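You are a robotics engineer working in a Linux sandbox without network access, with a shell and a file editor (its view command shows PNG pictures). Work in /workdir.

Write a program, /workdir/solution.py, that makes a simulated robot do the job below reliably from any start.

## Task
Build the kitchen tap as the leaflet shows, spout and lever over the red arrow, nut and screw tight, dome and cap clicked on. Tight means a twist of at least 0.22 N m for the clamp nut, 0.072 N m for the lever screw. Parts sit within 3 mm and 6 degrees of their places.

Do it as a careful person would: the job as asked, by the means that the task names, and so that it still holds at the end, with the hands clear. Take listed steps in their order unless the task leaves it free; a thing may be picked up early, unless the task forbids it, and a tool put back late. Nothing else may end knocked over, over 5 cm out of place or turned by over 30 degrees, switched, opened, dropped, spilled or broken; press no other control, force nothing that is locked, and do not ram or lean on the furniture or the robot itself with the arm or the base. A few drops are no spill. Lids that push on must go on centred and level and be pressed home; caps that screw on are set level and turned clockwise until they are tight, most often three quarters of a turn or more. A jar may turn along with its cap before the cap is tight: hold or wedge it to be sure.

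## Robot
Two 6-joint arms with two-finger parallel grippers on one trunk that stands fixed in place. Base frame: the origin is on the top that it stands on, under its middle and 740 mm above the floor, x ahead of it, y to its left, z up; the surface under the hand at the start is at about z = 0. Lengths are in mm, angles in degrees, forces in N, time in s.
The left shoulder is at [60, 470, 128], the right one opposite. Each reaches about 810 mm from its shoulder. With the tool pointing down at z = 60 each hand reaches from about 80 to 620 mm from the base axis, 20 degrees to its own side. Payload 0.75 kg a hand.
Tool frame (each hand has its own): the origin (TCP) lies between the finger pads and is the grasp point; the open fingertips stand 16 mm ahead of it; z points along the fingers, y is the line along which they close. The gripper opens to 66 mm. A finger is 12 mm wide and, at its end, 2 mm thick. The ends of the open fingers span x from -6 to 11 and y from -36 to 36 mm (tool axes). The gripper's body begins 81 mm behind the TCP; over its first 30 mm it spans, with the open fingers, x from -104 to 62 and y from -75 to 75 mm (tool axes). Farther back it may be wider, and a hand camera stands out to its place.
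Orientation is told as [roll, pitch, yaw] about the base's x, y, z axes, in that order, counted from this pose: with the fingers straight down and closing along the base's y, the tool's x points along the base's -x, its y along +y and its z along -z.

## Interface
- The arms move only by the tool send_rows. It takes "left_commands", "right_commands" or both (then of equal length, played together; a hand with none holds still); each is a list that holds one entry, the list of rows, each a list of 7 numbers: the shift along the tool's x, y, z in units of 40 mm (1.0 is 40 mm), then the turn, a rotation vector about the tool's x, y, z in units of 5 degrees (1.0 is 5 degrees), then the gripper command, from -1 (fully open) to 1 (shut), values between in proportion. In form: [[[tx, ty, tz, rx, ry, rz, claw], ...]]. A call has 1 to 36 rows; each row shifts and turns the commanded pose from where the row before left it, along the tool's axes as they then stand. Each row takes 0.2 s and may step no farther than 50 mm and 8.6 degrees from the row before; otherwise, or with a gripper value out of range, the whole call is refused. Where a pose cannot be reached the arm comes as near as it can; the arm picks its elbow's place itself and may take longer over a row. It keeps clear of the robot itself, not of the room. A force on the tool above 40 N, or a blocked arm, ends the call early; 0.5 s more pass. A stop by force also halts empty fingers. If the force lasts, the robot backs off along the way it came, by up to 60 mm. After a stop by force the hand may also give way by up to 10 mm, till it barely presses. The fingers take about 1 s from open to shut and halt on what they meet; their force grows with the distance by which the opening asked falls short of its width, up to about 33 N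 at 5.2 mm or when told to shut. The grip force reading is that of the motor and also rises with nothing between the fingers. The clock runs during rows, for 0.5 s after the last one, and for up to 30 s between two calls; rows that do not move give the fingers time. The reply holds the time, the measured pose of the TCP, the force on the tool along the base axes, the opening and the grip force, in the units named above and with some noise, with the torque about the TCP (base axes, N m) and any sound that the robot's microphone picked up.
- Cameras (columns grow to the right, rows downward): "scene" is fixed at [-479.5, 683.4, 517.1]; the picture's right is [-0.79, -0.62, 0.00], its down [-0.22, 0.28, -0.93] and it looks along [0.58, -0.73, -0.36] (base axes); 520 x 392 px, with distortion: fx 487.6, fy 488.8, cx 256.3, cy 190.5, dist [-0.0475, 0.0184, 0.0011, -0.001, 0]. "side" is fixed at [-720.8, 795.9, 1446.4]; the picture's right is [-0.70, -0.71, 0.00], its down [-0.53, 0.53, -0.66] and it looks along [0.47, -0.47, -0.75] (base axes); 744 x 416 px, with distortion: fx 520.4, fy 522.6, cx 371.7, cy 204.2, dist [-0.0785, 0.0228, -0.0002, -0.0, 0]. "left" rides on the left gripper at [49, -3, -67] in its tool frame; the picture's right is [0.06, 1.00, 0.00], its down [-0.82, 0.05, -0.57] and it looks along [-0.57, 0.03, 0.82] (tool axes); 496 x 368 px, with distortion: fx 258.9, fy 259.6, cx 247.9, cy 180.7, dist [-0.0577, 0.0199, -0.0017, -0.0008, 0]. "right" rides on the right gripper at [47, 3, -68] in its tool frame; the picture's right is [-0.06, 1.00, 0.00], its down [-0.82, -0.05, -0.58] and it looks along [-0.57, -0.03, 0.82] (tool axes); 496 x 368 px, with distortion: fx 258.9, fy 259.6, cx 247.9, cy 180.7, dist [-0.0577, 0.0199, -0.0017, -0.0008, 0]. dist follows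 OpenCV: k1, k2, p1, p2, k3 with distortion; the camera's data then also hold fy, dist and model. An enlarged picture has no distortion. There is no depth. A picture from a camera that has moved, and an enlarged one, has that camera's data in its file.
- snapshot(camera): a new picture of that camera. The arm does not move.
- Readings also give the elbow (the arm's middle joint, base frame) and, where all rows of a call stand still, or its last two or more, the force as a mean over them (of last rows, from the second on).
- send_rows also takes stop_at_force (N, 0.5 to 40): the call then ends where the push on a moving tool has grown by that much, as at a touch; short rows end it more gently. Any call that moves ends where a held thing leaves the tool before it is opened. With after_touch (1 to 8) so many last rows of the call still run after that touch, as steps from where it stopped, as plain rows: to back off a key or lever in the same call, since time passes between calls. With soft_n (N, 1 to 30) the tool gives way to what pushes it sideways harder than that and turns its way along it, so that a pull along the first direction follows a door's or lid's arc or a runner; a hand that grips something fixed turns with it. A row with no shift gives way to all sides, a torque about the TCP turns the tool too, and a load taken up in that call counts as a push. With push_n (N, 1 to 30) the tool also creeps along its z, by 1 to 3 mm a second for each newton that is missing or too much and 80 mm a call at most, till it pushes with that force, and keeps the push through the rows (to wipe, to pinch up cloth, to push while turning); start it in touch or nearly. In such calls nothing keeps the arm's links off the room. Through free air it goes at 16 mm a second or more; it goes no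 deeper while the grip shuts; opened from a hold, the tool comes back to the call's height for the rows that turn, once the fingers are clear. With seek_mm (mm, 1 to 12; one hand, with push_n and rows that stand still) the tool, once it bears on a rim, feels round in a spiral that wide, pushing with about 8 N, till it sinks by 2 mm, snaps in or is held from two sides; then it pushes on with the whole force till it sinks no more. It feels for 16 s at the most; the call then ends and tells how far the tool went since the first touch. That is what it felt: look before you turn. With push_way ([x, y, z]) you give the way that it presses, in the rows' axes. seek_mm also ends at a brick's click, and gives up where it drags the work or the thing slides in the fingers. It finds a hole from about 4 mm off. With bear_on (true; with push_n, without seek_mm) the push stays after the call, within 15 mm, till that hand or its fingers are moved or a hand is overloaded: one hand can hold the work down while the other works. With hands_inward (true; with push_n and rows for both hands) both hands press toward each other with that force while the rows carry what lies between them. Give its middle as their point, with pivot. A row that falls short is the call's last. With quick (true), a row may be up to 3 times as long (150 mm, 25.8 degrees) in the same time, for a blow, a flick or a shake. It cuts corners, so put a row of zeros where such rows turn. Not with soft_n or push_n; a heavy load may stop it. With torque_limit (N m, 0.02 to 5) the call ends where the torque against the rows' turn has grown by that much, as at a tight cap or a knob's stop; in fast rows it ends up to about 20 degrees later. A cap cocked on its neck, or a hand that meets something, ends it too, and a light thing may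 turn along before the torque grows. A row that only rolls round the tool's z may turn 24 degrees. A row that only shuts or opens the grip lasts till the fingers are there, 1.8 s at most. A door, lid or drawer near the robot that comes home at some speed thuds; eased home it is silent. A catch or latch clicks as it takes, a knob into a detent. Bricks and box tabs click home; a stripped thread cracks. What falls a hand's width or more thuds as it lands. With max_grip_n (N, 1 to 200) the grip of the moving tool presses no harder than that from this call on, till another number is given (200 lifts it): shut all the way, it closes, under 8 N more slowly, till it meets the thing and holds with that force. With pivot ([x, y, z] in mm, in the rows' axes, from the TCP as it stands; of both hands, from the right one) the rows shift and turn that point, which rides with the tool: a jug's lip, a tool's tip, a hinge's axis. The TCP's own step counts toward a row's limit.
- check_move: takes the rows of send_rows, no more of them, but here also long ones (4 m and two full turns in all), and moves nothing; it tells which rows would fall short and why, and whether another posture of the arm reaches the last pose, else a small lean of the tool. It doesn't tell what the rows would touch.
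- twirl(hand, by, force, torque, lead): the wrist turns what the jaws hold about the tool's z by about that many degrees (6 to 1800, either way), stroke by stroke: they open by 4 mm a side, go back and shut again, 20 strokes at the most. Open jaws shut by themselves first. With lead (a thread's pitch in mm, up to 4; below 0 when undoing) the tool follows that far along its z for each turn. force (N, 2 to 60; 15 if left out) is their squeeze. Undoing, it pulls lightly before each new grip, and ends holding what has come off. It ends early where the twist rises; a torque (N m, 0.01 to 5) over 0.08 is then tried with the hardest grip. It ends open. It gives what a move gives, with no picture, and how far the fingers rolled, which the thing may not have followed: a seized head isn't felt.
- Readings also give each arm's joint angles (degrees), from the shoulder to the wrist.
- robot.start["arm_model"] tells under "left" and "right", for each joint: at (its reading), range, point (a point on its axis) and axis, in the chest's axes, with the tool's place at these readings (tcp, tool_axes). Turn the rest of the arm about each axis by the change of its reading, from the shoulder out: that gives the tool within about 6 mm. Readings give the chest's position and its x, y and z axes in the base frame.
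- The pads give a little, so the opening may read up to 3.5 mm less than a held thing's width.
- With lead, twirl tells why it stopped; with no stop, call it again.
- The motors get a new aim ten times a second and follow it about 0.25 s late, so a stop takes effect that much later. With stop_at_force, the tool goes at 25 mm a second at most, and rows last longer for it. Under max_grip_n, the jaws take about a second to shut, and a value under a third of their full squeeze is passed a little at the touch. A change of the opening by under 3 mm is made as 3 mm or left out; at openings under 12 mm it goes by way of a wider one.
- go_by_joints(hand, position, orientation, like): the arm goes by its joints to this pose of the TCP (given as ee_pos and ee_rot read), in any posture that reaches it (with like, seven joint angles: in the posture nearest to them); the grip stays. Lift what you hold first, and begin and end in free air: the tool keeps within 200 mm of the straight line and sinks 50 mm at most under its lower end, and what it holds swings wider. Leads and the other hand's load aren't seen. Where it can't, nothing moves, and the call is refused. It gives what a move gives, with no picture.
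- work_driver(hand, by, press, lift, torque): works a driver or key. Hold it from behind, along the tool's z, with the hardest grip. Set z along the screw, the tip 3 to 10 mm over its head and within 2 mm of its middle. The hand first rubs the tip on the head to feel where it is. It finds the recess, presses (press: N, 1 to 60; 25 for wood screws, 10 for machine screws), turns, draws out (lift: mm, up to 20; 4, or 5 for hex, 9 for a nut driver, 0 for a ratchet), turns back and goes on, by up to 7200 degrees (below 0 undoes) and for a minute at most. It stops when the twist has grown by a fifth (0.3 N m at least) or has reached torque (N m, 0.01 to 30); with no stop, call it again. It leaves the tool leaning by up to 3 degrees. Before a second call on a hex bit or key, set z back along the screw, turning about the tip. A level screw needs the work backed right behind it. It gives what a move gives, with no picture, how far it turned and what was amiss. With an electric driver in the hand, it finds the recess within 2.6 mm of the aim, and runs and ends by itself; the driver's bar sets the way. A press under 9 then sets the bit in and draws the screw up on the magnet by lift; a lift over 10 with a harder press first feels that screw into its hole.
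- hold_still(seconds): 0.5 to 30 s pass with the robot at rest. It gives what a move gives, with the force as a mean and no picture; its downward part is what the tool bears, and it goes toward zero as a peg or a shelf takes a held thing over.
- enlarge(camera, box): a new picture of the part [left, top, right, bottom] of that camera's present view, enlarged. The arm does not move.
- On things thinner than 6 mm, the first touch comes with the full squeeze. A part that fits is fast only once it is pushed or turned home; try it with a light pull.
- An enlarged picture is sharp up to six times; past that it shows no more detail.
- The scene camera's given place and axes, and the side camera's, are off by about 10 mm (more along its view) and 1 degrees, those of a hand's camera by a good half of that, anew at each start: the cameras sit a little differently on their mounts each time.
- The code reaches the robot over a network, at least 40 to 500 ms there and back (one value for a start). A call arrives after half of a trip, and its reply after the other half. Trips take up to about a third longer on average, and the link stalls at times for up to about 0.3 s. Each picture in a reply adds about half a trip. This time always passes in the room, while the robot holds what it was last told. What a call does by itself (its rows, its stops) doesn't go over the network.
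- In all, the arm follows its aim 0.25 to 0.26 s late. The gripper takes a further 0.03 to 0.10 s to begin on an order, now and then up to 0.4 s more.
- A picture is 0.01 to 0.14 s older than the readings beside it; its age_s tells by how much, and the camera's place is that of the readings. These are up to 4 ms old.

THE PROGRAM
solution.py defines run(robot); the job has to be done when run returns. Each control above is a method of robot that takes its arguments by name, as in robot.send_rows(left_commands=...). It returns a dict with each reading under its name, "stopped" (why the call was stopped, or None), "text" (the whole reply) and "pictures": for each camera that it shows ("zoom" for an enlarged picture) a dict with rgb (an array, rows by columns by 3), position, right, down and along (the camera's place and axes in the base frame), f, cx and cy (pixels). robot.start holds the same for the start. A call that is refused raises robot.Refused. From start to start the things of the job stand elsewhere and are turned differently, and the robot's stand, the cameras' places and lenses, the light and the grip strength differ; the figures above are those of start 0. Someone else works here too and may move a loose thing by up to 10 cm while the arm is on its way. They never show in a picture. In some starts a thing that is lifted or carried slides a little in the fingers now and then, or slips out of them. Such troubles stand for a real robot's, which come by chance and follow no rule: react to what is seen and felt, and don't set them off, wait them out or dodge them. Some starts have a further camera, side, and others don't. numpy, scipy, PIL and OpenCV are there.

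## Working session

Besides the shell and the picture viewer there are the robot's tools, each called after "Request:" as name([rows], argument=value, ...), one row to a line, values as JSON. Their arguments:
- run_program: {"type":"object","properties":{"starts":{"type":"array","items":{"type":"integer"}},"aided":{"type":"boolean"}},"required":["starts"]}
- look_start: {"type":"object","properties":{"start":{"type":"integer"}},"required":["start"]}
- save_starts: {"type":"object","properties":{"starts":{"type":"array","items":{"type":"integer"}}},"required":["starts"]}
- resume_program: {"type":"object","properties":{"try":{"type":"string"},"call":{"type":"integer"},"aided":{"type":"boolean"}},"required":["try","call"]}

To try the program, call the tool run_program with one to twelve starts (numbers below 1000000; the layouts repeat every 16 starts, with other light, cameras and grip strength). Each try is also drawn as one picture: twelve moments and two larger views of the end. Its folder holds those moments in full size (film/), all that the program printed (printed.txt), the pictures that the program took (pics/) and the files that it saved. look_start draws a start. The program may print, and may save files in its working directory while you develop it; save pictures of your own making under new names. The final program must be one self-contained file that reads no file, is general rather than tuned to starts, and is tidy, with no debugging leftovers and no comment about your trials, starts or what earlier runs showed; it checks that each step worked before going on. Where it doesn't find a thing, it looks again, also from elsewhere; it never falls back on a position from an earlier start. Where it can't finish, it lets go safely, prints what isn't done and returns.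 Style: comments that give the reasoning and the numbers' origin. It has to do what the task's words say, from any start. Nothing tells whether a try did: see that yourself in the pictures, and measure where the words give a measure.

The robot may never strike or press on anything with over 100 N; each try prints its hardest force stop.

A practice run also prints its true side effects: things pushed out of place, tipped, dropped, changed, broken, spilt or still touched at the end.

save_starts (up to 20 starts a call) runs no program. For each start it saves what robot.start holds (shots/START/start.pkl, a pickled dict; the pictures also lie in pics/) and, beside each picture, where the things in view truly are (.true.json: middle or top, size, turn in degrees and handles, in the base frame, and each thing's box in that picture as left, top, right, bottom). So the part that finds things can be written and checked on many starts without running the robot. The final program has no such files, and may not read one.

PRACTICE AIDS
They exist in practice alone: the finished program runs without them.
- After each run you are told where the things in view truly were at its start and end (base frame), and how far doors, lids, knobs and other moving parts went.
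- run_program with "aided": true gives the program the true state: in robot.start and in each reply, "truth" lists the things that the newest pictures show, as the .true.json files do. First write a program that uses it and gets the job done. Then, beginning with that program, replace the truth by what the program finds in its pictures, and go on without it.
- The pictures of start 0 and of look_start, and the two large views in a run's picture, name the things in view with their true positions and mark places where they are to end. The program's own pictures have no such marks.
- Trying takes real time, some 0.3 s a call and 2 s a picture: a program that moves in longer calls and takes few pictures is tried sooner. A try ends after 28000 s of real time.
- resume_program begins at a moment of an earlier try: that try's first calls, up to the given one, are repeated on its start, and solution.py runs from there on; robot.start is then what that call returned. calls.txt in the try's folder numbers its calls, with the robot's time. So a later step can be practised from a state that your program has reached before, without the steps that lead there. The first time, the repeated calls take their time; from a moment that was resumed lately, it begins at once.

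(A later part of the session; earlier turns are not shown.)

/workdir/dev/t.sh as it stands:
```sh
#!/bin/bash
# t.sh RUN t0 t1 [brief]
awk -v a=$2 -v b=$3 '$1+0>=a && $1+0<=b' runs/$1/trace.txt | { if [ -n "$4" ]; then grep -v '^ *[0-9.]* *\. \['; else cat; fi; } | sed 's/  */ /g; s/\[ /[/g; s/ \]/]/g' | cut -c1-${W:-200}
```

Request:
run_program(starts=[0,2,4,7,9,10,12,13], aided=true)

```text
start 0: the program ran to its end; ended at 1837 s after 1284 calls; force stops 0; side effects: none; picture: runs/027_start0/film.png
truly, at the start (base frame, mm): base ring middle [141.0, 1.0, 5.0], turned -170.0 degrees; tap spout middle [290.0, 313.0, 43.0], turned -90.0 degrees; slip ring middle [165.0, 322.0, 15.0], turned -89.0 degrees; tap cartridge middle [228.0, -172.0, 33.0], turned -131.0 degrees; tap lever middle [315.0, -24.0, 7.0], turned -67.0 degrees; clamp nut middle [339.0, 98.0, 7.0], turned 77.0 degrees; dome cover middle [39.0, -275.0, 12.0], turned 120.0 degrees; lever screw middle [152.0, 98.0, 4.0], turned -6.0 degrees; lever cap middle [241.0, -255.0, 5.0], turned 145.0 degrees; cross screwdriver middle [359.0, -184.0, 106.0], turned 92.0 degrees; leaflet middle [508.0, 70.0, 133.0], turned -84.0 degrees
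truly, at the end (base frame, mm): base ring middle [141.0, 3.0, 5.0], turned -169.0 degrees; tap spout middle [305.0, 276.0, 28.0], turned -159.0 degrees; slip ring middle [165.0, 322.0, 15.0], turned -89.0 degrees; tap cartridge middle [148.0, 61.0, 16.0], turned 21.0 degrees; tap lever middle [149.0, -92.0, 15.0], turned 113.0 degrees; clamp nut middle [339.0, 98.0, 7.0], turned 77.0 degrees; dome cover middle [121.0, -111.0, 12.0], turned -60.0 degrees; lever screw middle [155.0, 106.0, 3.0], turned 68.0 degrees; lever cap middle [46.0, -81.0, 5.0], turned 60.0 degrees; cross screwdriver middle [359.0, -184.0, 106.0], turned 92.0 degrees; leaflet middle [508.0, 70.0, 133.0], turned -84.0 degrees

start 2: the program ran to its end; ended at 1504 s after 962 calls; force stops 0; side effects: none; picture: runs/027_start2/film.png
truly, at the start (base frame, mm): base ring middle [159.0, 105.0, 5.0], turned 6.0 degrees; tap spout middle [444.0, 126.0, 28.0], turned -96.0 degrees; slip ring middle [265.0, 320.0, 15.0], turned -90.0 degrees; tap cartridge middle [409.0, -65.0, 33.0], turned 70.0 degrees; tap lever middle [295.0, -122.0, 7.0], turned 66.0 degrees; clamp nut middle [383.0, -225.0, 7.0], turned 61.0 degrees; dome cover middle [211.0, -181.0, 12.0], turned -175.0 degrees; lever screw middle [300.0, 176.0, 4.0], turned 25.0 degrees; lever cap middle [455.0, -282.0, 5.0], turned 128.0 degrees; cross screwdriver middle [459.0, -185.0, 106.0], turned 92.0 degrees; leaflet middle [625.0, 129.0, 133.0], turned -84.0 degrees
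truly, at the end (base frame, mm): base ring middle [159.0, 105.0, 5.0], turned 6.0 degrees; tap spout middle [342.0, 286.0, 28.0], turned -60.0 degrees; slip ring middle [265.0, 320.0, 15.0], turned -90.0 degrees; tap cartridge middle [209.0, -42.0, 33.0], turned 93.0 degrees; tap lever middle [135.0, -1.0, 9.0], turned -111.0 degrees; clamp nut middle [383.0, -225.0, 7.0], turned 61.0 degrees; dome cover middle [192.0, 48.0, 12.0], turned 55.0 degrees; lever screw middle [299.0, 177.0, 3.0], turned 78.0 degrees; lever cap middle [111.0, 44.0, 11.0], turned -5.0 degrees; leaflet middle [625.0, 129.0, 133.0], turned -84.0 degrees; cross screwdriver middle [459.0, -185.0, 106.0], turned 92.0 degrees

start 4: the program ran to its end; ended at 1743 s after 1351 calls; force stops 0; side effects: tap cartridge is still touched; tap lever was dropped, not set down; tap cartridge was dropped, not set down; picture: runs/027_start4/film.png
truly, at the start (base frame, mm): base ring middle [98.0, 230.0, 5.0], turned 92.0 degrees; tap spout middle [349.0, 307.0, 28.0], turned -32.0 degrees; slip ring middle [215.0, 270.0, 15.0], turned -90.0 degrees; tap cartridge middle [193.0, 91.0, 33.0], turned -93.0 degrees; tap lever middle [295.0, -158.0, 9.0], turned 119.0 degrees; clamp nut middle [149.0, -127.0, 7.0], turned -101.0 degrees; dome cover middle [57.0, -249.0, 12.0], turned 126.0 degrees; lever cap middle [369.0, -105.0, 5.0], turned 169.0 degrees; cross screwdriver middle [409.0, -235.0, 106.0], turned 92.0 degrees; leaflet middle [611.0, 69.0, 133.0], turned -86.0 degrees
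truly, at the end (base frame, mm): base ring middle [98.0, 230.0, 5.0], turned 92.0 degrees; tap spout middle [349.0, 307.0, 28.0], turned -32.0 degrees; slip ring middle [215.0, 270.0, 15.0], turned -90.0 degrees; tap cartridge middle [156.0, 97.0, 36.0], turned 39.0 degrees; tap lever middle [129.0, 32.0, 7.0], turned -131.0 degrees; clamp nut middle [149.0, -127.0, 7.0], turned -101.0 degrees; dome cover middle [65.0, 65.0, 12.0], turned 63.0 degrees; lever cap middle [142.0, 13.0, 5.0], turned 29.0 degrees; cross screwdriver middle [409.0, -235.0, 106.0], turned 92.0 degrees; leaflet middle [611.0, 69.0, 133.0], turned -86.0 degrees

start 7: the program ran to its end; ended at 647 s after 412 calls; force stops 0; side effects: none; picture: runs/027_start7/film.png
truly, at the start (base frame, mm): base ring middle [422.0, 100.0, 5.0], turned 107.0 degrees; tap spout middle [340.0, 263.0, 43.0], turned -90.0 degrees; slip ring middle [215.0, 270.0, 15.0], turned -90.0 degrees; tap cartridge middle [117.0, -25.0, 33.0], turned -177.0 degrees; tap lever middle [497.0, -147.0, 7.0], turned 73.0 degrees; clamp nut middle [276.0, -249.0, 7.0], turned 71.0 degrees; dome cover middle [145.0, -238.0, 12.0], turned -166.0 degrees; lever screw middle [429.0, -336.0, 3.0], turned 94.0 degrees; lever cap middle [399.0, -21.0, 5.0], turned 118.0 degrees; cross screwdriver middle [409.0, -235.0, 106.0], turned 92.0 degrees; leaflet middle [588.0, 155.0, 133.0], turned -86.0 degrees
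truly, at the end (base frame, mm): base ring middle [422.0, 100.0, 5.0], turned 107.0 degrees; tap spout middle [285.0, 233.0, 24.0], turned -99.0 degrees; slip ring middle [215.0, 270.0, 15.0], turned -90.0 degrees; tap cartridge middle [149.0, -23.0, 33.0], turned 164.0 degrees; tap lever middle [195.0, 73.0, 9.0], turned -73.0 degrees; clamp nut middle [276.0, -249.0, 7.0], turned 71.0 degrees; dome cover middle [160.0, -131.0, 12.0], turned 179.0 degrees; lever screw middle [429.0, -336.0, 3.0], turned 94.0 degrees; lever cap middle [149.0, 66.0, 5.0], turned -132.0 degrees; cross screwdriver middle [409.0, -235.0, 106.0], turned 92.0 degrees; leaflet middle [588.0, 155.0, 133.0], turned -86.0 degrees

start 9: the program ran to its end; ended at 1669 s after 1234 calls; force stops 0; side effects: none; picture: runs/027_start9/film.png
truly, at the start (base frame, mm): base ring middle [292.0, 344.0, 5.0], turned -173.0 degrees; tap spout middle [343.0, 174.0, 28.0], turned 99.0 degrees; slip ring middle [210.0, 318.0, 15.0], turned -96.0 degrees; tap cartridge middle [132.0, 116.0, 33.0], turned 13.0 degrees; tap lever middle [260.0, -263.0, 7.0], turned 161.0 degrees; clamp nut middle [175.0, -65.0, 7.0], turned -102.0 degrees; dome cover middle [155.0, -220.0, 12.0], turned 180.0 degrees; lever screw middle [113.0, 9.0, 3.0], turned -95.0 degrees; lever cap middle [493.0, -64.0, 5.0], turned -9.0 degrees; cross screwdriver middle [409.0, -185.0, 106.0], turned 92.0 degrees; leaflet middle [550.0, 299.0, 133.0], turned -81.0 degrees
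truly, at the end (base frame, mm): base ring middle [292.0, 344.0, 5.0], turned -173.0 degrees; tap spout middle [388.0, 226.0, 26.0], turned -124.0 degrees; slip ring middle [210.0, 318.0, 15.0], turned -96.0 degrees; tap cartridge middle [151.0, 84.0, 33.0], turned -67.0 degrees; tap lever middle [229.0, 196.0, 15.0], turned -179.0 degrees; clamp nut middle [175.0, -65.0, 7.0], turned -102.0 degrees; dome cover middle [417.0, 182.0, 12.0], turned -175.0 degrees; lever screw middle [70.0, -9.0, 3.0], turned 56.0 degrees; lever cap middle [244.0, 143.0, 5.0], turned 39.0 degrees; cross screwdriver middle [409.0, -185.0, 106.0], turned 92.0 degrees; leaflet middle [551.0, 300.0, 133.0], turned -81.0 degrees

start 10: the program ran to its end; ended at 1398 s after 879 calls; force stops 0; side effects: none; picture: runs/027_start10/film.png
truly, at the start (base frame, mm): base ring middle [82.0, 176.0, 5.0], turned -64.0 degrees; tap spout middle [417.0, 39.0, 28.0], turned 97.0 degrees; slip ring middle [215.0, 270.0, 15.0], turned -90.0 degrees; tap cartridge middle [303.0, -216.0, 33.0], turned 23.0 degrees; tap lever middle [49.0, -270.0, 7.0], turned -100.0 degrees; clamp nut middle [72.0, -114.0, 7.0], turned 96.0 degrees; dome cover middle [503.0, -299.0, 12.0], turned -162.0 degrees; lever screw middle [306.0, -267.0, 3.0], turned -46.0 degrees; lever cap middle [357.0, -112.0, 5.0], turned -165.0 degrees; cross screwdriver middle [409.0, -234.0, 106.0], turned 92.0 degrees; leaflet middle [606.0, 30.0, 133.0], turned -93.0 degrees
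truly, at the end (base frame, mm): base ring middle [82.0, 176.0, 5.0], turned -64.0 degrees; tap spout middle [278.0, 249.0, 28.0], turned -90.0 degrees; slip ring middle [215.0, 270.0, 15.0], turned -90.0 degrees; tap cartridge middle [118.0, 89.0, 33.0], turned 155.0 degrees; tap lever middle [139.0, -22.0, 9.0], turned -63.0 degrees; clamp nut middle [72.0, -114.0, 7.0], turned 96.0 degrees; dome cover middle [165.0, 7.0, 12.0], turned 116.0 degrees; lever screw middle [306.0, -267.0, 3.0], turned -46.0 degrees; lever cap middle [236.0, 5.0, 11.0], turned -178.0 degrees; cross screwdriver middle [409.0, -234.0, 106.0], turned 92.0 degrees; leaflet middle [606.0, 30.0, 133.0], turned -93.0 degrees

start 12: the program ran to its end; ended at 2367 s after 1620 calls; force stops 0; side effects: tap lever was dropped, not set down; tap cartridge was dropped, not set down; tap spout was dropped, not set down; picture: runs/027_start12/film.png
truly, at the start (base frame, mm): base ring middle [155.0, 192.0, 5.0], turned 0.0 degrees; tap spout middle [340.0, 263.0, 43.0], turned -90.0 degrees; slip ring middle [215.0, 270.0, 15.0], turned -90.0 degrees; tap cartridge middle [426.0, 117.0, 33.0], turned 22.0 degrees; tap lever middle [397.0, -16.0, 7.0], turned 29.0 degrees; clamp nut middle [366.0, -356.0, 7.0], turned -152.0 degrees; dome cover middle [217.0, -118.0, 12.0], turned 3.0 degrees; lever screw middle [195.0, -7.0, 3.0], turned 70.0 degrees; lever cap middle [345.0, -255.0, 5.0], turned -147.0 degrees; cross screwdriver middle [409.0, -234.0, 106.0], turned 92.0 degrees; leaflet middle [596.0, 130.0, 133.0], turned -83.0 degrees
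truly, at the end (base frame, mm): base ring middle [155.0, 192.0, 5.0], turned 0.0 degrees; tap spout middle [280.0, 251.0, 43.0], turned -105.0 degrees; slip ring middle [215.0, 270.0, 15.0], turned -90.0 degrees; tap cartridge middle [291.0, 263.0, 16.0], turned 123.0 degrees; tap lever middle [209.0, 111.0, 15.0], turned 173.0 degrees; clamp nut middle [366.0, -356.0, 7.0], turned -152.0 degrees; dome cover middle [153.0, -77.0, 12.0], turned -176.0 degrees; lever screw middle [198.0, 4.0, 3.0], turned 107.0 degrees; lever cap middle [164.0, 59.0, 5.0], turned 158.0 degrees; cross screwdriver middle [409.0, -234.0, 106.0], turned 92.0 degrees; leaflet middle [596.0, 130.0, 133.0], turned -83.0 degrees

start 13: the program ran to its end; ended at 3429 s after 2009 calls; force stops 0; side effects: none; picture: runs/027_start13/film.png
truly, at the start (base frame, mm): base ring middle [297.0, 250.0, 5.0], turned 124.0 degrees; tap spout middle [400.0, 134.0, 28.0], turned 97.0 degrees; slip ring middle [215.0, 270.0, 15.0], turned -90.0 degrees; tap cartridge middle [483.0, -234.0, 33.0], turned 167.0 degrees; tap lever middle [298.0, -121.0, 9.0], turned 133.0 degrees; clamp nut middle [513.0, -104.0, 7.0], turned -47.0 degrees; dome cover middle [168.0, -186.0, 12.0], turned 150.0 degrees; lever screw middle [190.0, 36.0, 3.0], turned -28.0 degrees; lever cap middle [224.0, -369.0, 5.0], turned -132.0 degrees; cross screwdriver middle [409.0, -235.0, 106.0], turned 92.0 degrees; leaflet middle [580.0, 179.0, 133.0], turned -97.0 degrees
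truly, at the end (base frame, mm): base ring middle [289.0, 264.0, 5.0], turned 117.0 degrees; tap spout middle [356.0, 275.0, 25.0], turned -150.0 degrees; slip ring middle [215.0, 270.0, 15.0], turned -90.0 degrees; tap cartridge middle [161.0, 158.0, 33.0], turned -134.0 degrees; tap lever middle [208.0, 118.0, 9.0], turned 93.0 degrees; clamp nut middle [513.0, -104.0, 7.0], turned -47.0 degrees; dome cover middle [148.0, 69.0, 12.0], turned -43.0 degrees; lever screw middle [190.0, 36.0, 3.0], turned -29.0 degrees; lever cap middle [278.0, 161.0, 5.0], turned -170.0 degrees; leaflet middle [580.0, 179.0, 133.0], turned -97.0 degrees; cross screwdriver middle [409.0, -235.0, 106.0], turned 92.0 degrees
```

```bash
cd /workdir && for d in runs/027_*; do echo "## $d"; grep -E 'DROP|RIGHTED|!!|roll_over\(|CRASH|Error' $d/trace.txt | awk '{if ($2=="!!") {if ($1==t) next; t=$1} print}' | sed 's/  */ /g; s/\[ /[/g; s/ \]/]/g; s/\.0\([],)]\)/\1/g; s/from \[[^]]*\]//; s/(\[[^]]*\], [-0-9.]*, \([0-9]*\), \[[^]]*\])/t\1/; s/\[[^]]*\] h[-0-9.]*//; s/roll_over(\(.\).*/ro\1/; s/^ *\([0-9]*\)\.[0-9]/\1/' | grep -v 'RIGHTED [a-z ]* [0-9]\{1,2\} t[0-9]\{1,2\}  l[0-9]\{1,2\}\.[0-9]xx' | tr '\n' ';' | cut -c1-1500; echo; done
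```

```text
## runs/027_start0
294 DROP cap  t0 #172;320 RIGHTED cap 0 t0  l0.0;356 DROP cap  t0 #208;362 RIGHTED cap 0 t0  l0.0;390 DROP dome  t0 #234;397 RIGHTED dome 0 t0  l0.2;419 DROP dome  t0 #259;426 RIGHTED dome 0 t0  l0.1;455 DROP lever  t6 #286;462 RIGHTED lever 6 t6  l5.9;491 DROP lever  t90 #318;1730 RIGHTED lever 90 t90 None;1756 DROP cartridge  t90 #1228;1782 !! bring the cartridge lies where neither hand can take it;1792 !! bring the cartridge lies where neither hand can take it;1797 !! bring the cartridge lies where neither hand can take it;1797 RIGHTED cartridge 90 t90  l89.9;1799 !! relook the spout has turned;1805 !! relook the spout has turned;1828 DROP spout  t14 #1276;1833 RIGHTED spout 14 t14  l14.4;

## runs/027_start10
316 DROP cap  t90 #162;336 !! bring the cap lies where neither hand can take it;346 !! bring the cap lies where neither hand can take it;351 !! bring the cap lies where neither hand can take it;351 RIGHTED cap 90 t90  l86.6;385 DROP dome  t0 #198;399 RIGHTED dome 0 t0  l0.1;433 DROP dome  t0 #225;441 RIGHTED dome 0 t0  l0.2;473 DROP lever  t9 #251;482 RIGHTED lever 9 t9  l0.4;516 DROP lever  t0 #285;525 RIGHTED lever 0 t0  l5.3;533 !! relook the cartridge is not where it was;635 !! take the cartridge is not in the fingers;939 !! take the cartridge is not in the fingers;1028 RIGHTED cartridge 89 t0  l0.0;1057 DROP spout  t90 #635;1397 RIGHTED spout 90 t14  l14.0;

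## runs/027_start12
286 DROP cap  t180 #161;361 rol;506 !! take the cap is not in the fingers;584 rol;763 rol;953 rol;1040 RIGHTED cap 180 t180  l9.7;1065 DROP dome  t0 #499;1073 RIGHTED dome 0 t0  l0.3;1102 DROP dome  t180 #533;1124 !! relook the dome is not where it was;1182 ror;1201 RIGHTED dome 180 t0  l0.2;1228 DROP lever  t0 #615;1291 ror;1320 RIGHTED lever 0 t0  l0.6;1342 DROP lever  t90 #690;2214 RIGHTED lever 90 t90 None;2251 DROP cartridge  t90 #1546;2256 !! bring the cartridge lies where neither hand can take it;2263 !! bring the cartridge lies where neither hand can take it;2267 !! bring the cartridge lies where neither hand can take it;2267 RIGHTED cartridge 90 t90  l89.6;2288 DROP spout  t90 #1577;2351 !! set_down the left hand met something on its way down;2367 RIGHTED spout 90 t35  l14.0;

## runs/027_start13
303 DROP cap  t90 #156;390 RIGHTED cap 90 t0  l0.2;424 DROP dome  t180 #217;504 rol;589 rol;615 RIGHTED dome 180 t0  l0.1;650 DROP lever  t178 #339;734 ror;822 rol;904 rol;986 rol;1063 rol;1147 rol;1216 rol;1287 rol;1356 rol;1425 rol;1499 rol;1570 rol;1626 !! set_down the left arm was stopped on its way: stopped in row 1 (left hand): the held thing left the tool; the commanded pose is now the measured one;1687 rol;1768 ror;1858 rol;1905 !! take the lever is not in the fingers;1905 RIGHTED lever 178 t178 None;1947 DROP cartridge  t90 #1061;2005 RIGHTED cartridge 90 t0  l0.0;2033 DROP spout  t164 #1113;3419 RIGHTED spout 164 t164 None;

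## runs/027_start2
271 DROP cap  t0 #166;283 RIGHTED cap 0 t0  l0.0;301 !! take the cap is not in the fingers;348 DROP cap  t81 #225;381 !! relook the cap is not where it was;411 !! relook the cap is not where it was;470 !! bring the cap lies where neither hand can take it;478 !! bring the cap lies where neither hand can take it;478 RIGHTED cap 81 t81  l91.5;510 DROP dome  t0 #294;522 RIGHTED dome 0 t0  l0.2;545 DROP dome  t0 #321;552 RIGHTED dome 0 t0  l0.0;580 DROP lever  t1 #347;599 RIGHTED lever 1 t0  l0.5;626 DROP lever  t0 #375;645 RIGHTED lever 0 t0  l5.7;670 DROP cartridge  t90 #403;721 RIGHTED cartridge 90 t0  l0.0;734 !! relook the spout has turned;765 DROP spout  t90 #459;1503 RIGHTED spout 90 t14  l14.0;

## runs/027_start4
250 DROP cap  t90 #158;340 RIGHTED cap 90 t0  l0.0;362 DROP dome  t0 #222;369 RIGHTED dome 0 t0  l0.2;394 DROP dome  t0 #246;407 RIGHTED dome 0 t0  l0.2;443 DROP lever  t7 #282;467 !! relook the lever is not where it was;479 RIGHTED lever 7 t7  l0.6;514 DROP lever  t7 #320;1557 RIGHTED lever 7 t7 None;1585 DROP cartridge  t90 #1210;1612 !! take the cartridge is not in the fingers;1650 !! set_down the left hand met something on its way down;1660 !! set_down the left hand met something on its way down;1669 !! set_down the left hand met something on its way down;1669 RIGHTED cartridge 90 t23 None;1677 !! set_down the left hand met something on its way down;1685 !! set_down the left hand met something on its way down;1695 !! set_down the left hand met something on its way down;1707 !! set_down the left hand met something on its way down;1717 !! set_down the left hand met something on its way down;1729 !! set_down the left hand met something on its way down;1742 !! set_down the left hand met something on its way down;1742 RIGHTED spout 14 t14  l0.1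;

## runs/027_start7
267 DROP cap  t0 #158;279 RIGHTED cap 0 t0  l0.0;305 DROP cap  t90 #188;348 RIGHTED cap 90 t0  l0.0;379 DROP dome  t0 #240;386 RIGHTED dome 0 t0  l0.3;411 DROP dome  t0 #264;418 RIGHTED dome 0 t0  l0.2;457 DROP lever  t178 #294;469 !! bring the lever lies where neither hand can take it;478 !! bring the lever lies where neither hand can take it;478 RIGHTED lever 178 t178  l178.5;505 DROP cartridge  t90 #326;583 RIGHTED cartridge 90 t0  l0.3;594 !! relook the spout is not where it was;612 !! relook the spout is not where it was;631 !! relook the spout is not where it was;641 RIGHTED spout 169 t169  l13.4;

## runs/027_start9
255 DROP cap  t180 #157;326 rol;401 RIGHTED cap 180 t0  l0.3;431 DROP dome  t0 #260;443 RIGHTED dome 0 t0  l0.2;471 DROP dome  t0 #288;478 RIGHTED dome 0 t0  l0.2;507 DROP lever  t178 #314;583 rol;659 rol;727 rol;777 !! inspect the right arm has no clear way;1438 RIGHTED lever 178 t90 None;1468 DROP cartridge  t90 #1105;1493 !! take the cartridge is not in the fingers;1555 rol;1618 RIGHTED cartridge 90 t0  l0.5;1642 DROP spout  t154 #1222;1662 RIGHTED spout 154 t154  l15.2;
```

```bash
cd /workdir && export W=170; dev/t.sh 027_start4 1585 1661 b | grep -v 'settle\|inspect\|search' | head -30; echo; dev/t.sh 027_start10 533 1028 b | grep 'BEST\|grip ' | cut -c1-150| awk '{print}' | sed 's/mark.*true/true/' | head -40 | cut -c1-120; echo; dev/t.sh 027_start9 1468 1618 b | grep 'BEST\|grip ' | sed 's/mark.*true/true/' | cut -c1-120
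```

```text
1585.9 >> send_rows heard: thud
1585.9 DROP cartridge from [271.5 198.2 184.2] ([327.0, 161.0, 16.0], 108.0, 90, [-9.0, 42.0]) #1210
1585.9 locate(cartridge) #1210
1590.9 BEST v785 cartridge Fit([293.6 149.8 13.7] h-161.7 l91.0 s0.82 n80) mark [325.4 160.4 13.1] true ([327.0, 161.0, 16.0], 108.0, 90, [-9.0, 42.0]) [('cart', 0.82), (
1590.9 heading [293.6 149.8 13.7] h-161.7 l91.0
1590.9 locate -> True
1590.9 bring(cartridge) #1218
1590.9 take(left,cartridge,[-9.9 0. 47.7] h-0.0 l139.0) #1218
1599.5 relook(left,cartridge) #1219
1599.5 BEST v786 cartridge Fit([292.1 149.8 16.] h18.0 l89.7 s0.94 n102) mark [324. 160.2 16.2] true ([327.0, 161.0, 16.0], 108.0, 90, [-9.0, 42.0]) [('cart', 0.94)]
1609.8 sink 13.4 n 5 miss [1.7 -1. 1.4] [-0.1 -0.1 0.2] F [-0. 1. 1.]
1611.1 grip [0.] 200 w 32.7 F [-3. 2. 3.] tip [324.4 162. 14.5]
1612.5 !! take the cartridge is not in the fingers
1612.5 !! bring the cartridge is not in the fingers
1612.5 recover() #1234
1615.0 grip [42.7] 200 w 42.6 F [-1. 0. 1.] tip [320.8 165.3 45.9]
1616.6 locate(cartridge) #1237
1622.0 BEST v792 cartridge Fit([297.6 139.5 13.2] h-156.7 l90.4 s0.76 n74) mark [328.4 152.7 13.] true ([332.0, 154.0, 16.0], 114.0, 90, [-9.0, 42.0]) [('cart', 0.76), ('
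1622.0 heading [297.6 139.5 13.2] h-156.7 l90.4
1622.0 locate -> True
1622.0 bring(cartridge) #1245
1622.0 take(left,cartridge,[-9.8 0. 47.8] h-0.0 l139.6) #1245
1627.6 relook(left,cartridge) #1246
1627.6 BEST v793 cartridge Fit([298.2 138.6 16.1] h23.5 l89.8 s0.99 n106) mark [328.9 151.9 16.2] true ([332.0, 154.0, 16.0], 114.0, 90, [-9.0, 42.0]) [('cart', 0.99)]
1635.1 sink 13.5 n 5 miss [0. 0.4 0.6] [-0. -0. -0.] F [2. -1. 2.]
1636.5 grip [0.] 200 w 22.5 F [2. -1. 1.] tip [330.6 152.7 14.3]
1637.9 hold change [0. 0. 0. 0. 0. 0.] w 22.5 true ([323.0, 152.0, 47.0], 116.0, 90, [22.0, 73.0])
1637.9 put_aside(left) #1257
1637.9 set_down(left,[150. 100. 0.] h90.0 l0.0) #1257
1645.6 hold change [0. 0. 0. 0. 0. 0.] w 22.5 true ([157.0, 99.0, 80.0], -133.0, 4, [45.0, 114.0])

 533.0 BEST v144 cartridge Fit([313.1 -219.2 0.5] h-147.4 l0.3 s0.02 n4) true ([350.0, -245.0, 33.0], -157.0, 0, [0.0, 6
 537.4 grip [49.6] 200 w 49.7 F [0. 1. 0.] tip [305.9 -213.2 80.7]
 552.0 BEST v150 cartridge Fit([349.9 -244.3 -2.8] h-158.0 l0.3 s0.90 n123) true ([350.0, -245.0, 33.0], -157.0, 0, [0.0
 559.2 BEST v151 cartridge Fit([350. -243.9 -2.6] h-158.1 l0.4 s0.81 n96) true ([350.0, -245.0, 33.0], -157.0, 0, [0.0, 
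 571.2 grip [0.] 200 w 22.3 F [0. 0. 4.] tip [350.2 -242.9 34.1]
 578.8 grip [10.] 200 w 10.1 F [2. 2. -0.] tip [347.1 -248.7 145.9]
 586.9 BEST v158 base ring Fit([483.1 -223.4 3.] h-0.0 l0.0 s0.05 n8) true ([82.0, 176.0, 5.0], 116.0, 0, [0.0, 10.0]) [
 595.7 BEST v159 cartridge Fit([452.9 -161. 14.5] h-89.3 l89.9 s0.23 n25) true ([304.0, -195.0, 19.0], 0.0, 90, [-7.0, 4
 609.1 BEST v160 cartridge Fit([305.9 -224.8 13.2] h-89.8 l90.5 s0.74 n72) true ([304.0, -195.0, 19.0], 0.0, 90, [-7.0, 
 621.5 BEST v161 cartridge Fit([305.4 -225.7 14.] h90.0 l89.5 s0.87 n83) true ([304.0, -195.0, 19.0], 0.0, 90, [-7.0, 44
 633.4 grip [0.] 200 w 33.1 F [-0. -1. 3.] tip [305.5 -190.1 13.]
 637.9 grip [43.1] 200 w 43.0 F [-2. -3. -2.] tip [306. -190.7 50.7]
 649.0 BEST v167 base ring Fit([507.5 -288.3 -0.] h-0.0 l0.0 s0.03 n5) true ([82.0, 176.0, 5.0], 116.0, 0, [0.0, 10.0]) 
 659.9 BEST v168 base ring Fit([518.9 -288.3 -0.] h0.0 l0.0 s0.01 n1) true ([82.0, 176.0, 5.0], 116.0, 0, [0.0, 10.0]) [
 674.3 BEST v169 cartridge Fit([303.3 -228. 13.3] h-89.9 l90.1 s0.57 n55) true ([301.0, -199.0, 18.0], 0.0, 90, [-7.0, 4
 683.3 BEST v170 cartridge Fit([303.6 -229.1 12.8] h90.3 l89.9 s0.61 n71) true ([301.0, -199.0, 18.0], 0.0, 90, [-7.0, 4
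 745.2 BEST v211 base ring Fit([445. -355. 0.] h0.0 l0.0 s0.00 n0) true ([82.0, 176.0, 5.0], 116.0, 0, [0.0, 10.0]) [('c
 754.1 BEST v212 base ring Fit([445. -355. 0.] h0.0 l0.0 s0.00 n0) true ([82.0, 176.0, 5.0], 116.0, 0, [0.0, 10.0]) [('s
 888.7 BEST v318 base ring Fit([491.4 -274.5 -3.] h-0.0 l0.0 s0.05 n7) true ([82.0, 176.0, 5.0], 116.0, 0, [0.0, 10.0]) 
 897.8 BEST v319 base ring Fit([491.8 -271.6 3.] h-0.0 l0.0 s0.03 n5) true ([82.0, 176.0, 5.0], 116.0, 0, [0.0, 10.0]) [
 912.2 BEST v320 cartridge Fit([303.7 -228.6 12.9] h-89.8 l90.4 s0.63 n61) true ([301.0, -199.0, 18.0], 0.0, 90, [-7.0, 
 925.8 BEST v321 cartridge Fit([303.4 -230. 13.9] h90.0 l89.6 s0.80 n79) true ([301.0, -199.0, 18.0], 0.0, 90, [-7.0, 44
 937.7 grip [0.] 200 w 32.6 F [1. 2. 2.] tip [302.8 -193.8 12.7]
 942.2 grip [42.9] 200 w 42.7 F [2. 3. 1.] tip [299.6 -197.3 44.8]
 953.4 BEST v327 base ring Fit([507.8 -293.3 3.] h-0.0 l0.0 s0.03 n4) true ([82.0, 176.0, 5.0], 116.0, 0, [0.0, 10.0]) [
 964.5 BEST v328 base ring Fit([520.3 -295.3 0.] h0.0 l0.0 s0.01 n1) true ([82.0, 176.0, 5.0], 116.0, 0, [0.0, 10.0]) [(
 977.7 BEST v329 cartridge Fit([284. -224.9 12.8] h-85.1 l90.4 s0.68 n66) true ([279.0, -195.0, 16.0], 5.0, 90, [-9.0, 4
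 991.4 BEST v330 cartridge Fit([283.6 -225.8 14.3] h94.9 l89.5 s0.91 n88) true ([279.0, -195.0, 16.0], 5.0, 90, [-9.0, 4
1004.3 grip [0.] 200 w 22.3 F [1. 3. 4.] tip [280.4 -190.4 12.2]
1025.7 grip [40.] 200 w 40.3 F [0. 1. 1.] tip [119.6 93.4 38.3]

1475.0 BEST v643 cartridge Fit([85.6 89.7 13.5] h14.5 l90.6 s0.74 n72) true ([56.0, 83.0, 18.0], -75.0, 90, [-7.0, 44.0]
1482.8 BEST v644 cartridge Fit([85.9 90. 13.8] h14.8 l90.0 s0.70 n81) true ([56.0, 83.0, 18.0], -75.0, 90, [-7.0, 44.0])
1492.0 grip [0.] 200 w 32.5 F [1. -2. 6.] tip [49. 80.5 7.2]
1496.2 grip [42.5] 200 w 42.6 F [-0. -2. 0.] tip [48.9 85.9 36.2]
1502.9 BEST v650 cartridge Fit([93. 106.9 13.8] h8.2 l90.2 s0.65 n63) true ([64.0, 104.0, 18.0], -82.0, 90, [-1.0, 36.0]
1514.2 BEST v651 cartridge Fit([93.8 107. 15.1] h-171.7 l89.9 s0.85 n99) true ([64.0, 104.0, 18.0], -82.0, 90, [-1.0, 36
1525.8 grip [0.] 200 w 22.5 F [0. 0. 2.] tip [56.3 100. 9.5]
1556.7 grip [0.] 4 w 23.1 F [1. 2. 5.] tip [175.5 83.4 38.5]
1560.0 grip [40.] 200 w 40.1 F [-1. -2. 0.] tip [172.6 84.7 38.1]
1566.8 BEST v657 cartridge Fit([138.8 78.4 15.8] h148.1 l90.6 s0.68 n66) true ([167.0, 61.0, 16.0], 58.0, 90, [-9.0, 42.
1578.6 BEST v658 cartridge Fit([137.4 79.4 15.1] h148.0 l90.6 s0.84 n98) true ([167.0, 61.0, 16.0], 58.0, 90, [-9.0, 42.
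1591.4 grip [0.] 200 w 22.7 F [0. -1. 3.] tip [169.3 59.6 10.7]
1612.5 grip [40.] 200 w 39.7 F [-1. -3. 1.] tip [167.7 85.1 38.1]
```

```bash
cd /workdir && export W=150; dev/t.sh 027_start4 1645 1661 | head -24; echo;  dev/t.sh 027_start12 2335 2367 | grep -v inspect| head -22
```

```text
1645.6 hold change [0. 0. 0. 0. 0. 0.] w 22.5 true ([157.0, 99.0, 80.0], -133.0, 4, [45.0, 114.0])
1647.6 . [-1. 3.6 -37.9] [1.9 0.3 -0.2] got [-0.8 4.3 -37.1] at [150.5 99.8 16.4] F [1. -2. 8.] M [-0.01 0.03 0.01] w 22.5
1648.6 . [-0.4 0.2 -8.1] [0.7 0.1 0.1] got [1.2 2.9 -6.4] at [151.7 102.6 10.] F [-0. 4. 7.] M [0.14 -0.04 0.01] w 22.5
1649.3 . [-0.9 -1.4 -2.1] [-0.3 0.2 -0.] got [-0.3 -0.1 -1.] at [151.4 102.5 9.] F [1. 8. 11.] M [0.09 -0.05 0.01] w 22.2
1650.1 . [-0.8 -1.4 -1.5] [-0.3 0.2 -0.] got [-0.2 -0.1 0.] at [151.3 102.4 9.] F [1. 6. 17.] M [0.36 -0.09 0.03] w 22.2
1650.1 !! set_down the left hand met something on its way down
1650.1 !! put_aside the left hand met something on its way down
1650.1 !! bring the left hand met something on its way down
1650.1 recover() #1262
1652.7 put_aside(left) #1264
1652.7 set_down(left,[150. 100. 0.] h75.0 l0.0) #1264
1654.2 hold change [0. 0. 0. 0. 0. 0.] w 22.2 true ([154.0, 98.0, 63.0], -152.0, 20, [24.0, 103.0])
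1656.2 . [0.5 0.5 -24.4] [0.2 -0.2 -0.4] got [0.8 0.4 -23.8] at [150.1 99.8 12.9] F [0. -2. 3.] M [0.13 0.02 0.1] w 22.2
1657.0 . [-0.1 0.1 -3.7] [0.2 -0. 0.2] got [0.2 0.2 -2.6] at [150.3 100. 10.4] F [0. 2. 4.] M [0. -0.05 -0.01] w 22.2
1657.7 . [-0.2 0. -2.3] [0.1 -0. 0.1] got [0.5 1. -0.7] at [150.8 101. 9.7] F [-0. 7. 7.] M [-0.2 0.03 -0.03] w 22.2
1658.5 . [-0.4 -0.6 -1.9] [-0.1 0. 0.1] got [0. 0.5 -0.4] at [150.8 101.5 9.3] F [-1. 5. 10.] M [0.02 0.01 0.] w 22.2
1659.3 . [-0.4 -0.8 -1.7] [-0.2 0.1 0.1] got [-0.1 -0. -0.2] at [150.7 101.5 9.1] F [-1. 3. 13.] M [0.28 0.01 0.06] w 22.2
1660.0 . [-0.4 -0.8 -1.6] [-0.2 0.2 0.] got [0.1 -0. -0.] at [150.8 101.4 9.1] F [-1. 3. 17.] M [0.22 -0.06 0.07] w 22.2
1660.0 !! set_down the left hand met something on its way down
1660.0 !! put_aside the left hand met something on its way down
1660.0 !! recover the left hand met something on its way down
1660.0 recover() #1271

2346.4 hold change [0. 0. 0. 0. 0. 0.] w 49.9 true ([283.0, 244.0, 74.0], 73.0, 15, [5.0, 144.0])
2348.5 . [-0.9 2.4 -34.7] [1.3 1.1 0.3] got [-0.5 3.1 -33.8] at [250.7 160.1 22.] F [-2. -0. 6.] M [0.18 -0.1 -0.06] w 49.9
2349.5 . [-0.5 -0.1 -7.6] [0.3 0.5 -0.1] got [-0.8 0.2 -2.6] at [249.9 160.3 19.4] F [2. -4. 12.] M [0.54 0. -0.14] w 49.9
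2350.3 . [0.1 -0.2 -5.5] [-0.2 0.3 -0.5] got [-1.9 0.2 -5.7] at [248. 160.5 13.8] F [-2. -1. 12.] M [0.58 -0.01 -0.15] w 50.6
2351.1 . [1.1 -0.3 -0.7] [-0.4 -0.2 -0.3] got [0.3 -0.7 -1.] at [248.3 159.7 12.7] F [-4. 0. 14.] M [0.65 -0.23 -0.06] w 50.6
2351.1 !! set_down the left hand met something on its way down
2351.1 !! put_aside the left hand met something on its way down
2351.1 !! bring the left hand met something on its way down
2351.1 recover() #1608
2353.8 put_aside(left) #1610
2353.8 set_down(left,[250. 160. 6.3] h75.0 l14.0) #1610
2356.0 hold change [0. 0. 0. 0. 0. 0.] w 49.9 true ([282.0, 247.0, 75.0], 74.0, 15, [6.0, 144.0])
2357.8 . [-1.1 0.6 -33.8] [1.3 1.1 0.4] got [-1.1 0.2 -34.2] at [250.3 159.5 20.5] F [-3. 2. 2.] M [-0.06 0.09 -0.08] w 49.9
2358.8 . [-0.2 0.4 -6.4] [0.2 0.3 0.1] got [-0. 0.2 -1.4] at [250.2 159.7 19.1] F [-1. 1. 10.] M [0.45 -0.13 -0.21] w 50.0
2359.7 . [-0.1 0.2 -3.6] [-0.2 0.1 -0.3] got [0.3 -0.9 -2.] at [250.6 158.8 17.1] F [2. -2. 13.] M [0.58 0.02 -0.14] w 50.0
2360.5 . [-0.3 0.6 -2.5] [-0.2 0.2 -0.4] got [-0.6 -0.6 -2.4] at [250. 158.2 14.7] F [3. -2. 11.] M [0.61 -0.02 -0.14] w 50.4
2361.3 . [-0. 1. -1.2] [-0.1 0.1 -0.3] got [-0.4 -0.1 -1.1] at [249.6 158.2 13.6] F [-1. -3. 12.] M [0.5 -0.09 -0.01] w 50.5
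2362.1 . [0.2 1. -0.6] [0. 0.1 -0.1] got [0.1 0.3 -0.4] at [249.7 158.5 13.2] F [-1. -4. 12.] M [0.48 0. 0.05] w 50.5
2362.1 settle True 6 [0.3 1.5 -1.9] [0. 0.1 -0.2]
2362.1 sink 5.3 n 0 miss [0.3 1.5 -7.9] [0. 0.1 -0.2] F [-1. -4. 12.]
2362.1 let_go(left) #1617
2365.4 grip [66.] 200 w 65.5 F [-1. 1. 0.] tip [247.3 170.2 58.5]
```

```bash
cd /workdir && export W=150; dev/t.sh 027_start13 815 840 | head -24; echo;  dev/t.sh 027_start12 355 380 | head -18
```

```text
 815.7 . [-1.4 2.6 -32.4] [1.7 0. -0.] got [-3.1 3.2 -31.2] at [188.6 149.9 35.2] F [0. -2. 2.] M [0.17 -0.02 0.03] w 36.4
 817.0 . [1.1 0. -7.5] [0.3 0. 0.1] got [0. 0.4 -8.2] at [188.7 150.3 27.] F [0. -2. 2.] M [0.15 -0.01 0.06] w 36.4
 818.0 . [0.7 -0.2 -0.7] [0.2 -0. 0.1] got [-0.3 1.5 -3.3] at [188.3 151.7 23.7] F [-0. 4. 1.] M [-0.22 0.04 -0.05] w 36.4
 818.0 settle True 3 [1.7 -1.7 0.9] [-0.3 -0.1 0.1]
 819.0 . [0.6 -0.6 -2.] [-0.1 -0. 0.] got [0.9 0.5 -1.7] at [189.2 152.3 22.1] F [-1. 6. 1.] M [-0.13 0.04 -0.04] w 36.4
 820.1 . [0.3 -0.6 -2.] [-0.2 -0. 0.] got [0.1 -1. -2.] at [189.3 151.3 20.] F [1. 3. -0.] M [0.17 0. 0.06] w 36.4
 821.1 . [0.2 -0.5 -1.7] [-0.1 -0. 0.] got [0. -0.6 -0.8] at [189.3 150.7 19.2] F [-1. 2. 1.] M [0.17 0.01 0.04] w 36.4
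 822.2 . [0.2 -0.2 -0.9] [-0. -0. 0.] got [0. 0. -0.2] at [189.3 150.7 19.] F [-1. 4. 3.] M [0.15 0.07 0.07] w 36.4
 822.2 sink 18.7 n 4 miss [0.7 -0.7 -0.4] [-0.2 -0.1 0.] F [-1. 4. 3.]
 822.2 roll_over(left) #417
 823.6 grip [0.] 4 w 36.9 F [-1. 4. 3.] tip [193.7 158. 12.4]
 824.6 . [-1.4 -2.2 1.1] [0. 0. 0.] got [0.2 -1.5 -0.3] at [194.4 157.3 16.5] F [-0. 7. 1.] M [-0.16 0.04 -0.08] w 36.9
 825.7 . [-2.9 -3. 2.4] [0. 0. 0.] got [-1.5 -2.6 2.] at [192.9 154.7 18.5] F [0. 7. -1.] M [-0.2 0.02 -0.09] w 36.9
 826.7 . [-2.8 -2.7 1.] [0. 0. 0.] got [-3.4 -2.8 0.7] at [189.5 151.9 19.2] F [0. 7. 1.] M [-0.19 0.03 -0.08] w 36.9
 827.7 . [-0.7 -2.3 0.5] [0. 0. 0.] got [-0.2 -1.9 1.] at [189.2 150. 20.2] F [-1. 7. 1.] M [-0.21 -0.01 -0.11] w 36.9
 828.8 . [-1.9 -2.8 -0.7] [0. 0. 0.] got [-2.3 -3.6 -1.2] at [186.9 146.3 19.] F [-0. 8. -0.] M [-0.18 0. -0.15] w 36.9
 829.8 . [-0.9 -1.5 -0.1] [0. 0. 0.] got [-0.4 -1.4 0.2] at [186.5 144.9 19.2] F [-0. 8. 0.] M [-0.19 -0.04 -0.1] w 36.9
 830.9 . [-1.8 -2.3 -1.2] [0. 0. 0.] got [-1.6 -2.7 -1.8] at [184.9 142.2 17.4] F [-1. 8. 1.] M [-0.18 0. -0.09] w 36.9
 831.9 . [-1.4 -1.7 -0.7] [0. 0. 0.] got [-1.4 -1.1 -0.8] at [183.5 141.1 16.6] F [-1. 8. 1.] M [-0.17 0. -0.12] w 36.9
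 833.0 . [-1.2 -2.5 -1.6] [0. 0. 0.] got [-0.9 -3.1 -0.3] at [182.6 138. 16.3] F [-0. 8. 2.] M [-0.09 0. -0.04] w 36.9
 833.0 let_go(left) #427
 835.6 grip [53.] 200 w 52.9 F [-0. 1. 1.] tip [182. 137.1 11.8]
 837.6 locate(lever) #430

 356.1 . [-1.2 2. -36.3] [2. 0.2 0.1] got [-0.9 1. -36.1] at [150.6 48.4 27.7] F [0. -1. 2.] M [0.14 0.05 0.02] w 20.7
 357.1 . [-0.5 1.2 -7.5] [0.4 0. -0.1] got [-0.1 1.6 -6.6] at [150.5 50. 21.1] F [1. -1. 2.] M [0.18 0.01 0.02] w 20.7
 357.9 . [-0.3 -0. -1.5] [0. -0.1 -0.1] got [-0.1 -0.1 -0.9] at [150.4 49.9 20.2] F [1. -1. 2.] M [0.16 -0.03 0.] w 20.7
 358.7 . [-0.2 0. -1.] [0.1 -0.1 -0.1] got [-1.3 0.2 -1.3] at [149.1 50.2 18.9] F [-0. -0. 2.] M [0.13 0.03 0.] w 20.7
 358.7 settle True 4 [0.9 -0.2 -1.7] [-0. 0.1 -0.1]
 359.6 . [0.3 0. -2.] [-0. 0. -0.] got [0.1 0.2 -2.] at [149.2 50.4 16.9] F [1. -1. 2.] M [0.19 0.05 0.04] w 20.7
 360.5 . [0.3 -0.1 -2.] [-0. 0. -0.] got [0.1 0.1 -2.8] at [149.3 50.5 14.1] F [1. 1. 2.] M [0.16 0.03 0.01] w 20.7
 361.4 . [0.2 -0.2 -2.] [-0.1 0. -0.] got [0.3 -0. -1.8] at [149.6 50.5 12.3] F [0. -6. 6.] M [0.17 0.05 0.03] w 20.7
 361.4 sink 11.2 n 3 miss [0.4 -0.5 -1.1] [-0.1 0.2 -0.] F [0. -6. 6.]
 361.4 roll_over(left) #192
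 362.6 grip [0.] 4 w 21.4 F [1. -6. 8.] tip [150.7 54.7 5.6]
 363.6 . [-0.6 -2.8 2.] [0. 0. 0.] got [-0. -2.2 0.3] at [151. 54. 9.8] F [-1. 9. 1.] M [-0.17 -0.04 -0.05] w 21.4
 364.6 . [-1.3 -3.1 2.6] [0. 0. 0.] got [-0.6 -2.4 3.1] at [150.4 51.6 12.9] F [-1. 10. 1.] M [-0.17 -0.03 -0.06] w 21.4
 365.6 . [-1.4 -3.4 -0.3] [0. 0. 0.] got [-1.3 -2.8 -1.3] at [149.1 48.7 11.5] F [-1. 9. 1.] M [-0.17 -0.05 -0.01] w 21.4
 366.6 . [-0.8 -3.2 0.6] [0. 0. 0.] got [-1.5 -3.5 0.5] at [147.6 45.3 12.] F [0. 10. 1.] M [-0.2 -0.05 -0.06] w 21.4
 367.5 . [0.1 -2.1 -1.] [0. 0. 0.] got [0. -1.9 -1.] at [147.6 43.3 11.] F [-1. 10. 0.] M [-0.15 -0.02 -0.04] w 21.4
 367.5 let_go(left) #198
 369.7 grip [38.] 200 w 38.4 F [0. -3. 2.] tip [147.2 41.8 6.8]
```

```bash
cd /workdir && export W=190; f() { dev/t.sh $1 $2 $3 b | grep 'BEST\|grip \[0\|take(' | grep -v 'base ring' | sed 's/mark.*true/true/; s/BEST //; s/Fit(//; s/\[(.*//; s/\.0\([],)]\)/\1/g' | cut -c1-118; echo; }; f 027_start12 286 1040; f 027_start10 316 351; f 027_start2 348 478; f 027_start7 457 478
```

```text
 298.4 v103 cap [149.7 27.8 11.] h-177.7 l179.7 s1.00 n64) true ([150, 28, 5], 67, 180, [0, 11]) 
 298.4 take(left,cap,[1.2 -4.6 -7.2] h-75.0 l40.3) #171
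 317.0 v104 cap [149.5 26.9 10.6] h-177.7 l179.5 s0.94 n68) true ([150, 28, 5], 67, 180, [0, 11]) 
 326.8 grip [0.] 200 w 20.7 F [-0. 0. 5.] tip [149.7 32. 6.]
 362.6 grip [0.] 4 w 21.4 F [1. -6. 8.] tip [150.7 54.7 5.6]
 381.0 v110 cap [148.8 44.8 12.] h-104.6 l90.0 s0.94 n77) true ([148, 41, 11], 165, 90, [-2, 24]) 
 381.0 take(left,cap,[-11.4 0. 11.3] h-0.0 l130) #209
 410.8 v111 cap [148.4 43.3 10.7] h75.5 l90.2 s0.98 n50) true ([148, 41, 11], 165, 90, [-2, 24]) 
 422.3 grip [0.] 200 w 20.7 F [0. -1. 2.] tip [147.9 41.6 9.8]
 469.5 v117 cap [150.5 51.6 11.1] h-179.8 l179.9 s1.00 n66) true ([150, 51, 5], 64, 180, [0, 11]) 
 469.5 take(left,cap,[1.5 -5.5 -6.7] h-75.0 l45.1) #245
 494.9 v118 cap [148.3 47.7 10.7] h-179.8 l179.8 s0.89 n47) true ([146, 45, 5], 64, 180, [0, 11]) 
 504.8 grip [0.] 200 w 0.0 F [-0. -2. 6.] tip [147.8 52.6 6.4]
 518.3 v124 cap [114.5 4.7 11.2] h-179.8 l180.0 s1.00 n56) true ([115, 5, 5], 70, 180, [0, 11]) 
 518.3 take(left,cap,[-4.7 4.7 -6.2] h135.0 l50) #269
 540.6 v125 cap [115.7 6. 10.4] h-174.0 l179.7 s0.91 n31) true ([115, 5, 5], 70, 180, [0, 11]) 
 548.4 grip [0.] 200 w 20.9 F [-1. 1. 3.] tip [111.5 2.8 6.4]
 585.4 grip [0.] 4 w 21.4 F [-1. -6. 7.] tip [149.7 54.1 5.6]
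 604.8 v131 cap [147.9 47.6 10.4] h75.2 l90.1 s0.93 n76) true ([147, 44, 11], 165, 90, [-4, 26]) 
 604.8 take(left,cap,[-11.4 0. 11.2] h-0.0 l129.9) #306
 636.3 v132 cap [147.5 46. 10.6] h75.2 l90.2 s1.00 n53) true ([147, 44, 11], 165, 90, [-4, 26]) 
 646.1 grip [0.] 200 w 20.7 F [-0. -1. 3.] tip [146.8 44.2 10.1]
 691.8 v138 cap [149.8 52.5 11.1] h-179.9 l180.0 s1.00 n66) true ([150, 52, 5], -71, 180, [0, 11]) 
 691.8 take(left,cap,[1.5 -5.5 -6.7] h-75.0 l45) #338
 718.5 v139 cap [149.2 50.9 10.6] h-179.8 l179.7 s0.97 n66) true ([150, 52, 5], -71, 180, [0, 11]) 
 728.3 grip [0.] 200 w 20.7 F [-1. -1. 7.] tip [149.5 56.3 6.4]
 764.3 grip [0.] 4 w 21.4 F [0. -3. 7.] tip [150.9 53.7 5.5]
 783.8 v145 cap [149.3 48.5 12.1] h75.2 l90.3 s0.95 n78) true ([148, 45, 11], 165, 90, [-4, 26]) 
 783.8 take(left,cap,[-11.4 0. 11.2] h-0.0 l129.7) #380
 814.0 v146 cap [148.9 47.6 10.4] h75.3 l90.3 s1.00 n51) true ([148, 45, 11], 165, 90, [-4, 26]) 
 824.6 grip [0.] 200 w 20.7 F [0. -3. 3.] tip [149.3 46.2 8.2]
 870.9 v152 cap [150.5 51.6 11.] h-180.0 l179.8 s1.00 n67) true ([151, 51, 5], -72, 180, [0, 11]) 
 870.9 take(left,cap,[1.5 -5.6 -6.7] h-75.0 l45.2) #414
 897.0 v153 cap [150.3 49.9 10.6] h-180.0 l179.9 s0.93 n57) true ([151, 51, 5], -72, 180, [0, 11]) 
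 907.5 grip [0.] 200 w 20.7 F [-2. 5. 3.] tip [149. 53.8 6.4]
 954.5 grip [0.] 4 w 21.4 F [-1. 4. 3.] tip [152.9 47.6 7.4]
 974.0 v159 cap [151.4 56.5 8.1] h138.9 l89.6 s0.90 n52) true ([149, 58, 11], 49, 90, [-4, 26]) 
 974.0 take(left,cap,[-11.4 0. 11.3] h-0.0 l130.4) #456
 999.5 v160 cap [151.2 56.5 9.8] h139.0 l89.7 s0.96 n55) true ([149, 58, 11], 49, 90, [-4, 26]) 
1011.5 grip [0.] 200 w 20.8 F [1. 2. 3.] tip [151. 57.5 7.9]

 336.8 v102 cap [436.8 -33.7 13.5] h-172.0 l86.6 s0.78 n59) true ([236, 5, 11], 2, 90, [-2, 24]) 

 359.7 v122 cap [143.3 35.4 10.1] h-122.7 l89.8 s0.62 n51) true ([142, 33, 11], -25, 81, [-5, 27]) 
 359.7 take(left,cap,[-12.3 0. 8.2] h-0.0 l115.2) #235
 381.4 v123 cap [143.6 35.8 10.2] h-122.7 l89.8 s0.42 n24) true ([142, 33, 11], -25, 81, [-5, 27]) 
 390.6 v129 cap [143.1 35.6 7.4] h-122.8 l89.6 s0.65 n53) true ([142, 33, 11], -25, 81, [-5, 27]) 
 390.6 take(left,cap,[-12.2 0. 8.2] h-0.0 l115.4) #248
 411.9 v130 cap [143.2 35.7 10.4] h-122.3 l89.7 s0.39 n22) true ([142, 33, 11], -25, 81, [-5, 27]) 
 421.5 v136 cap [138.6 28.8 10.2] h-123.0 l90.0 s0.55 n32) true ([142, 33, 11], -25, 81, [-5, 27]) 
 431.4 v137 cap [144.3 37. 10.3] h56.2 l90.1 s0.61 n35) true ([142, 33, 11], -25, 81, [-5, 27]) 
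 442.6 v138 cap [313.3 144.4 63.5] h90.3 l92.0 s0.52 n30) true ([142, 33, 11], -25, 81, [-5, 27]) 
 451.4 v139 screw [293. 132.8 54.2] h-176.6 l80.0 s0.42 n27) true ([300, 176, 4], -155, 79, [-3, 10]) 
 460.9 v140 cap [375.7 125.2 7.8] h-180.0 l179.9 s0.28 n22) true ([142, 33, 11], -25, 81, [-5, 27]) 
 470.7 v141 cap [442.3 136. 13.9] h-5.8 l91.5 s0.71 n41) true ([142, 33, 11], -25, 81, [-5, 27]) 

 469.4 v142 lever [204.7 44.8 15.5] h107.2 l178.5 s0.74 n130) true ([195, 73, 9], 107, 178, [-2, 19]) 
```

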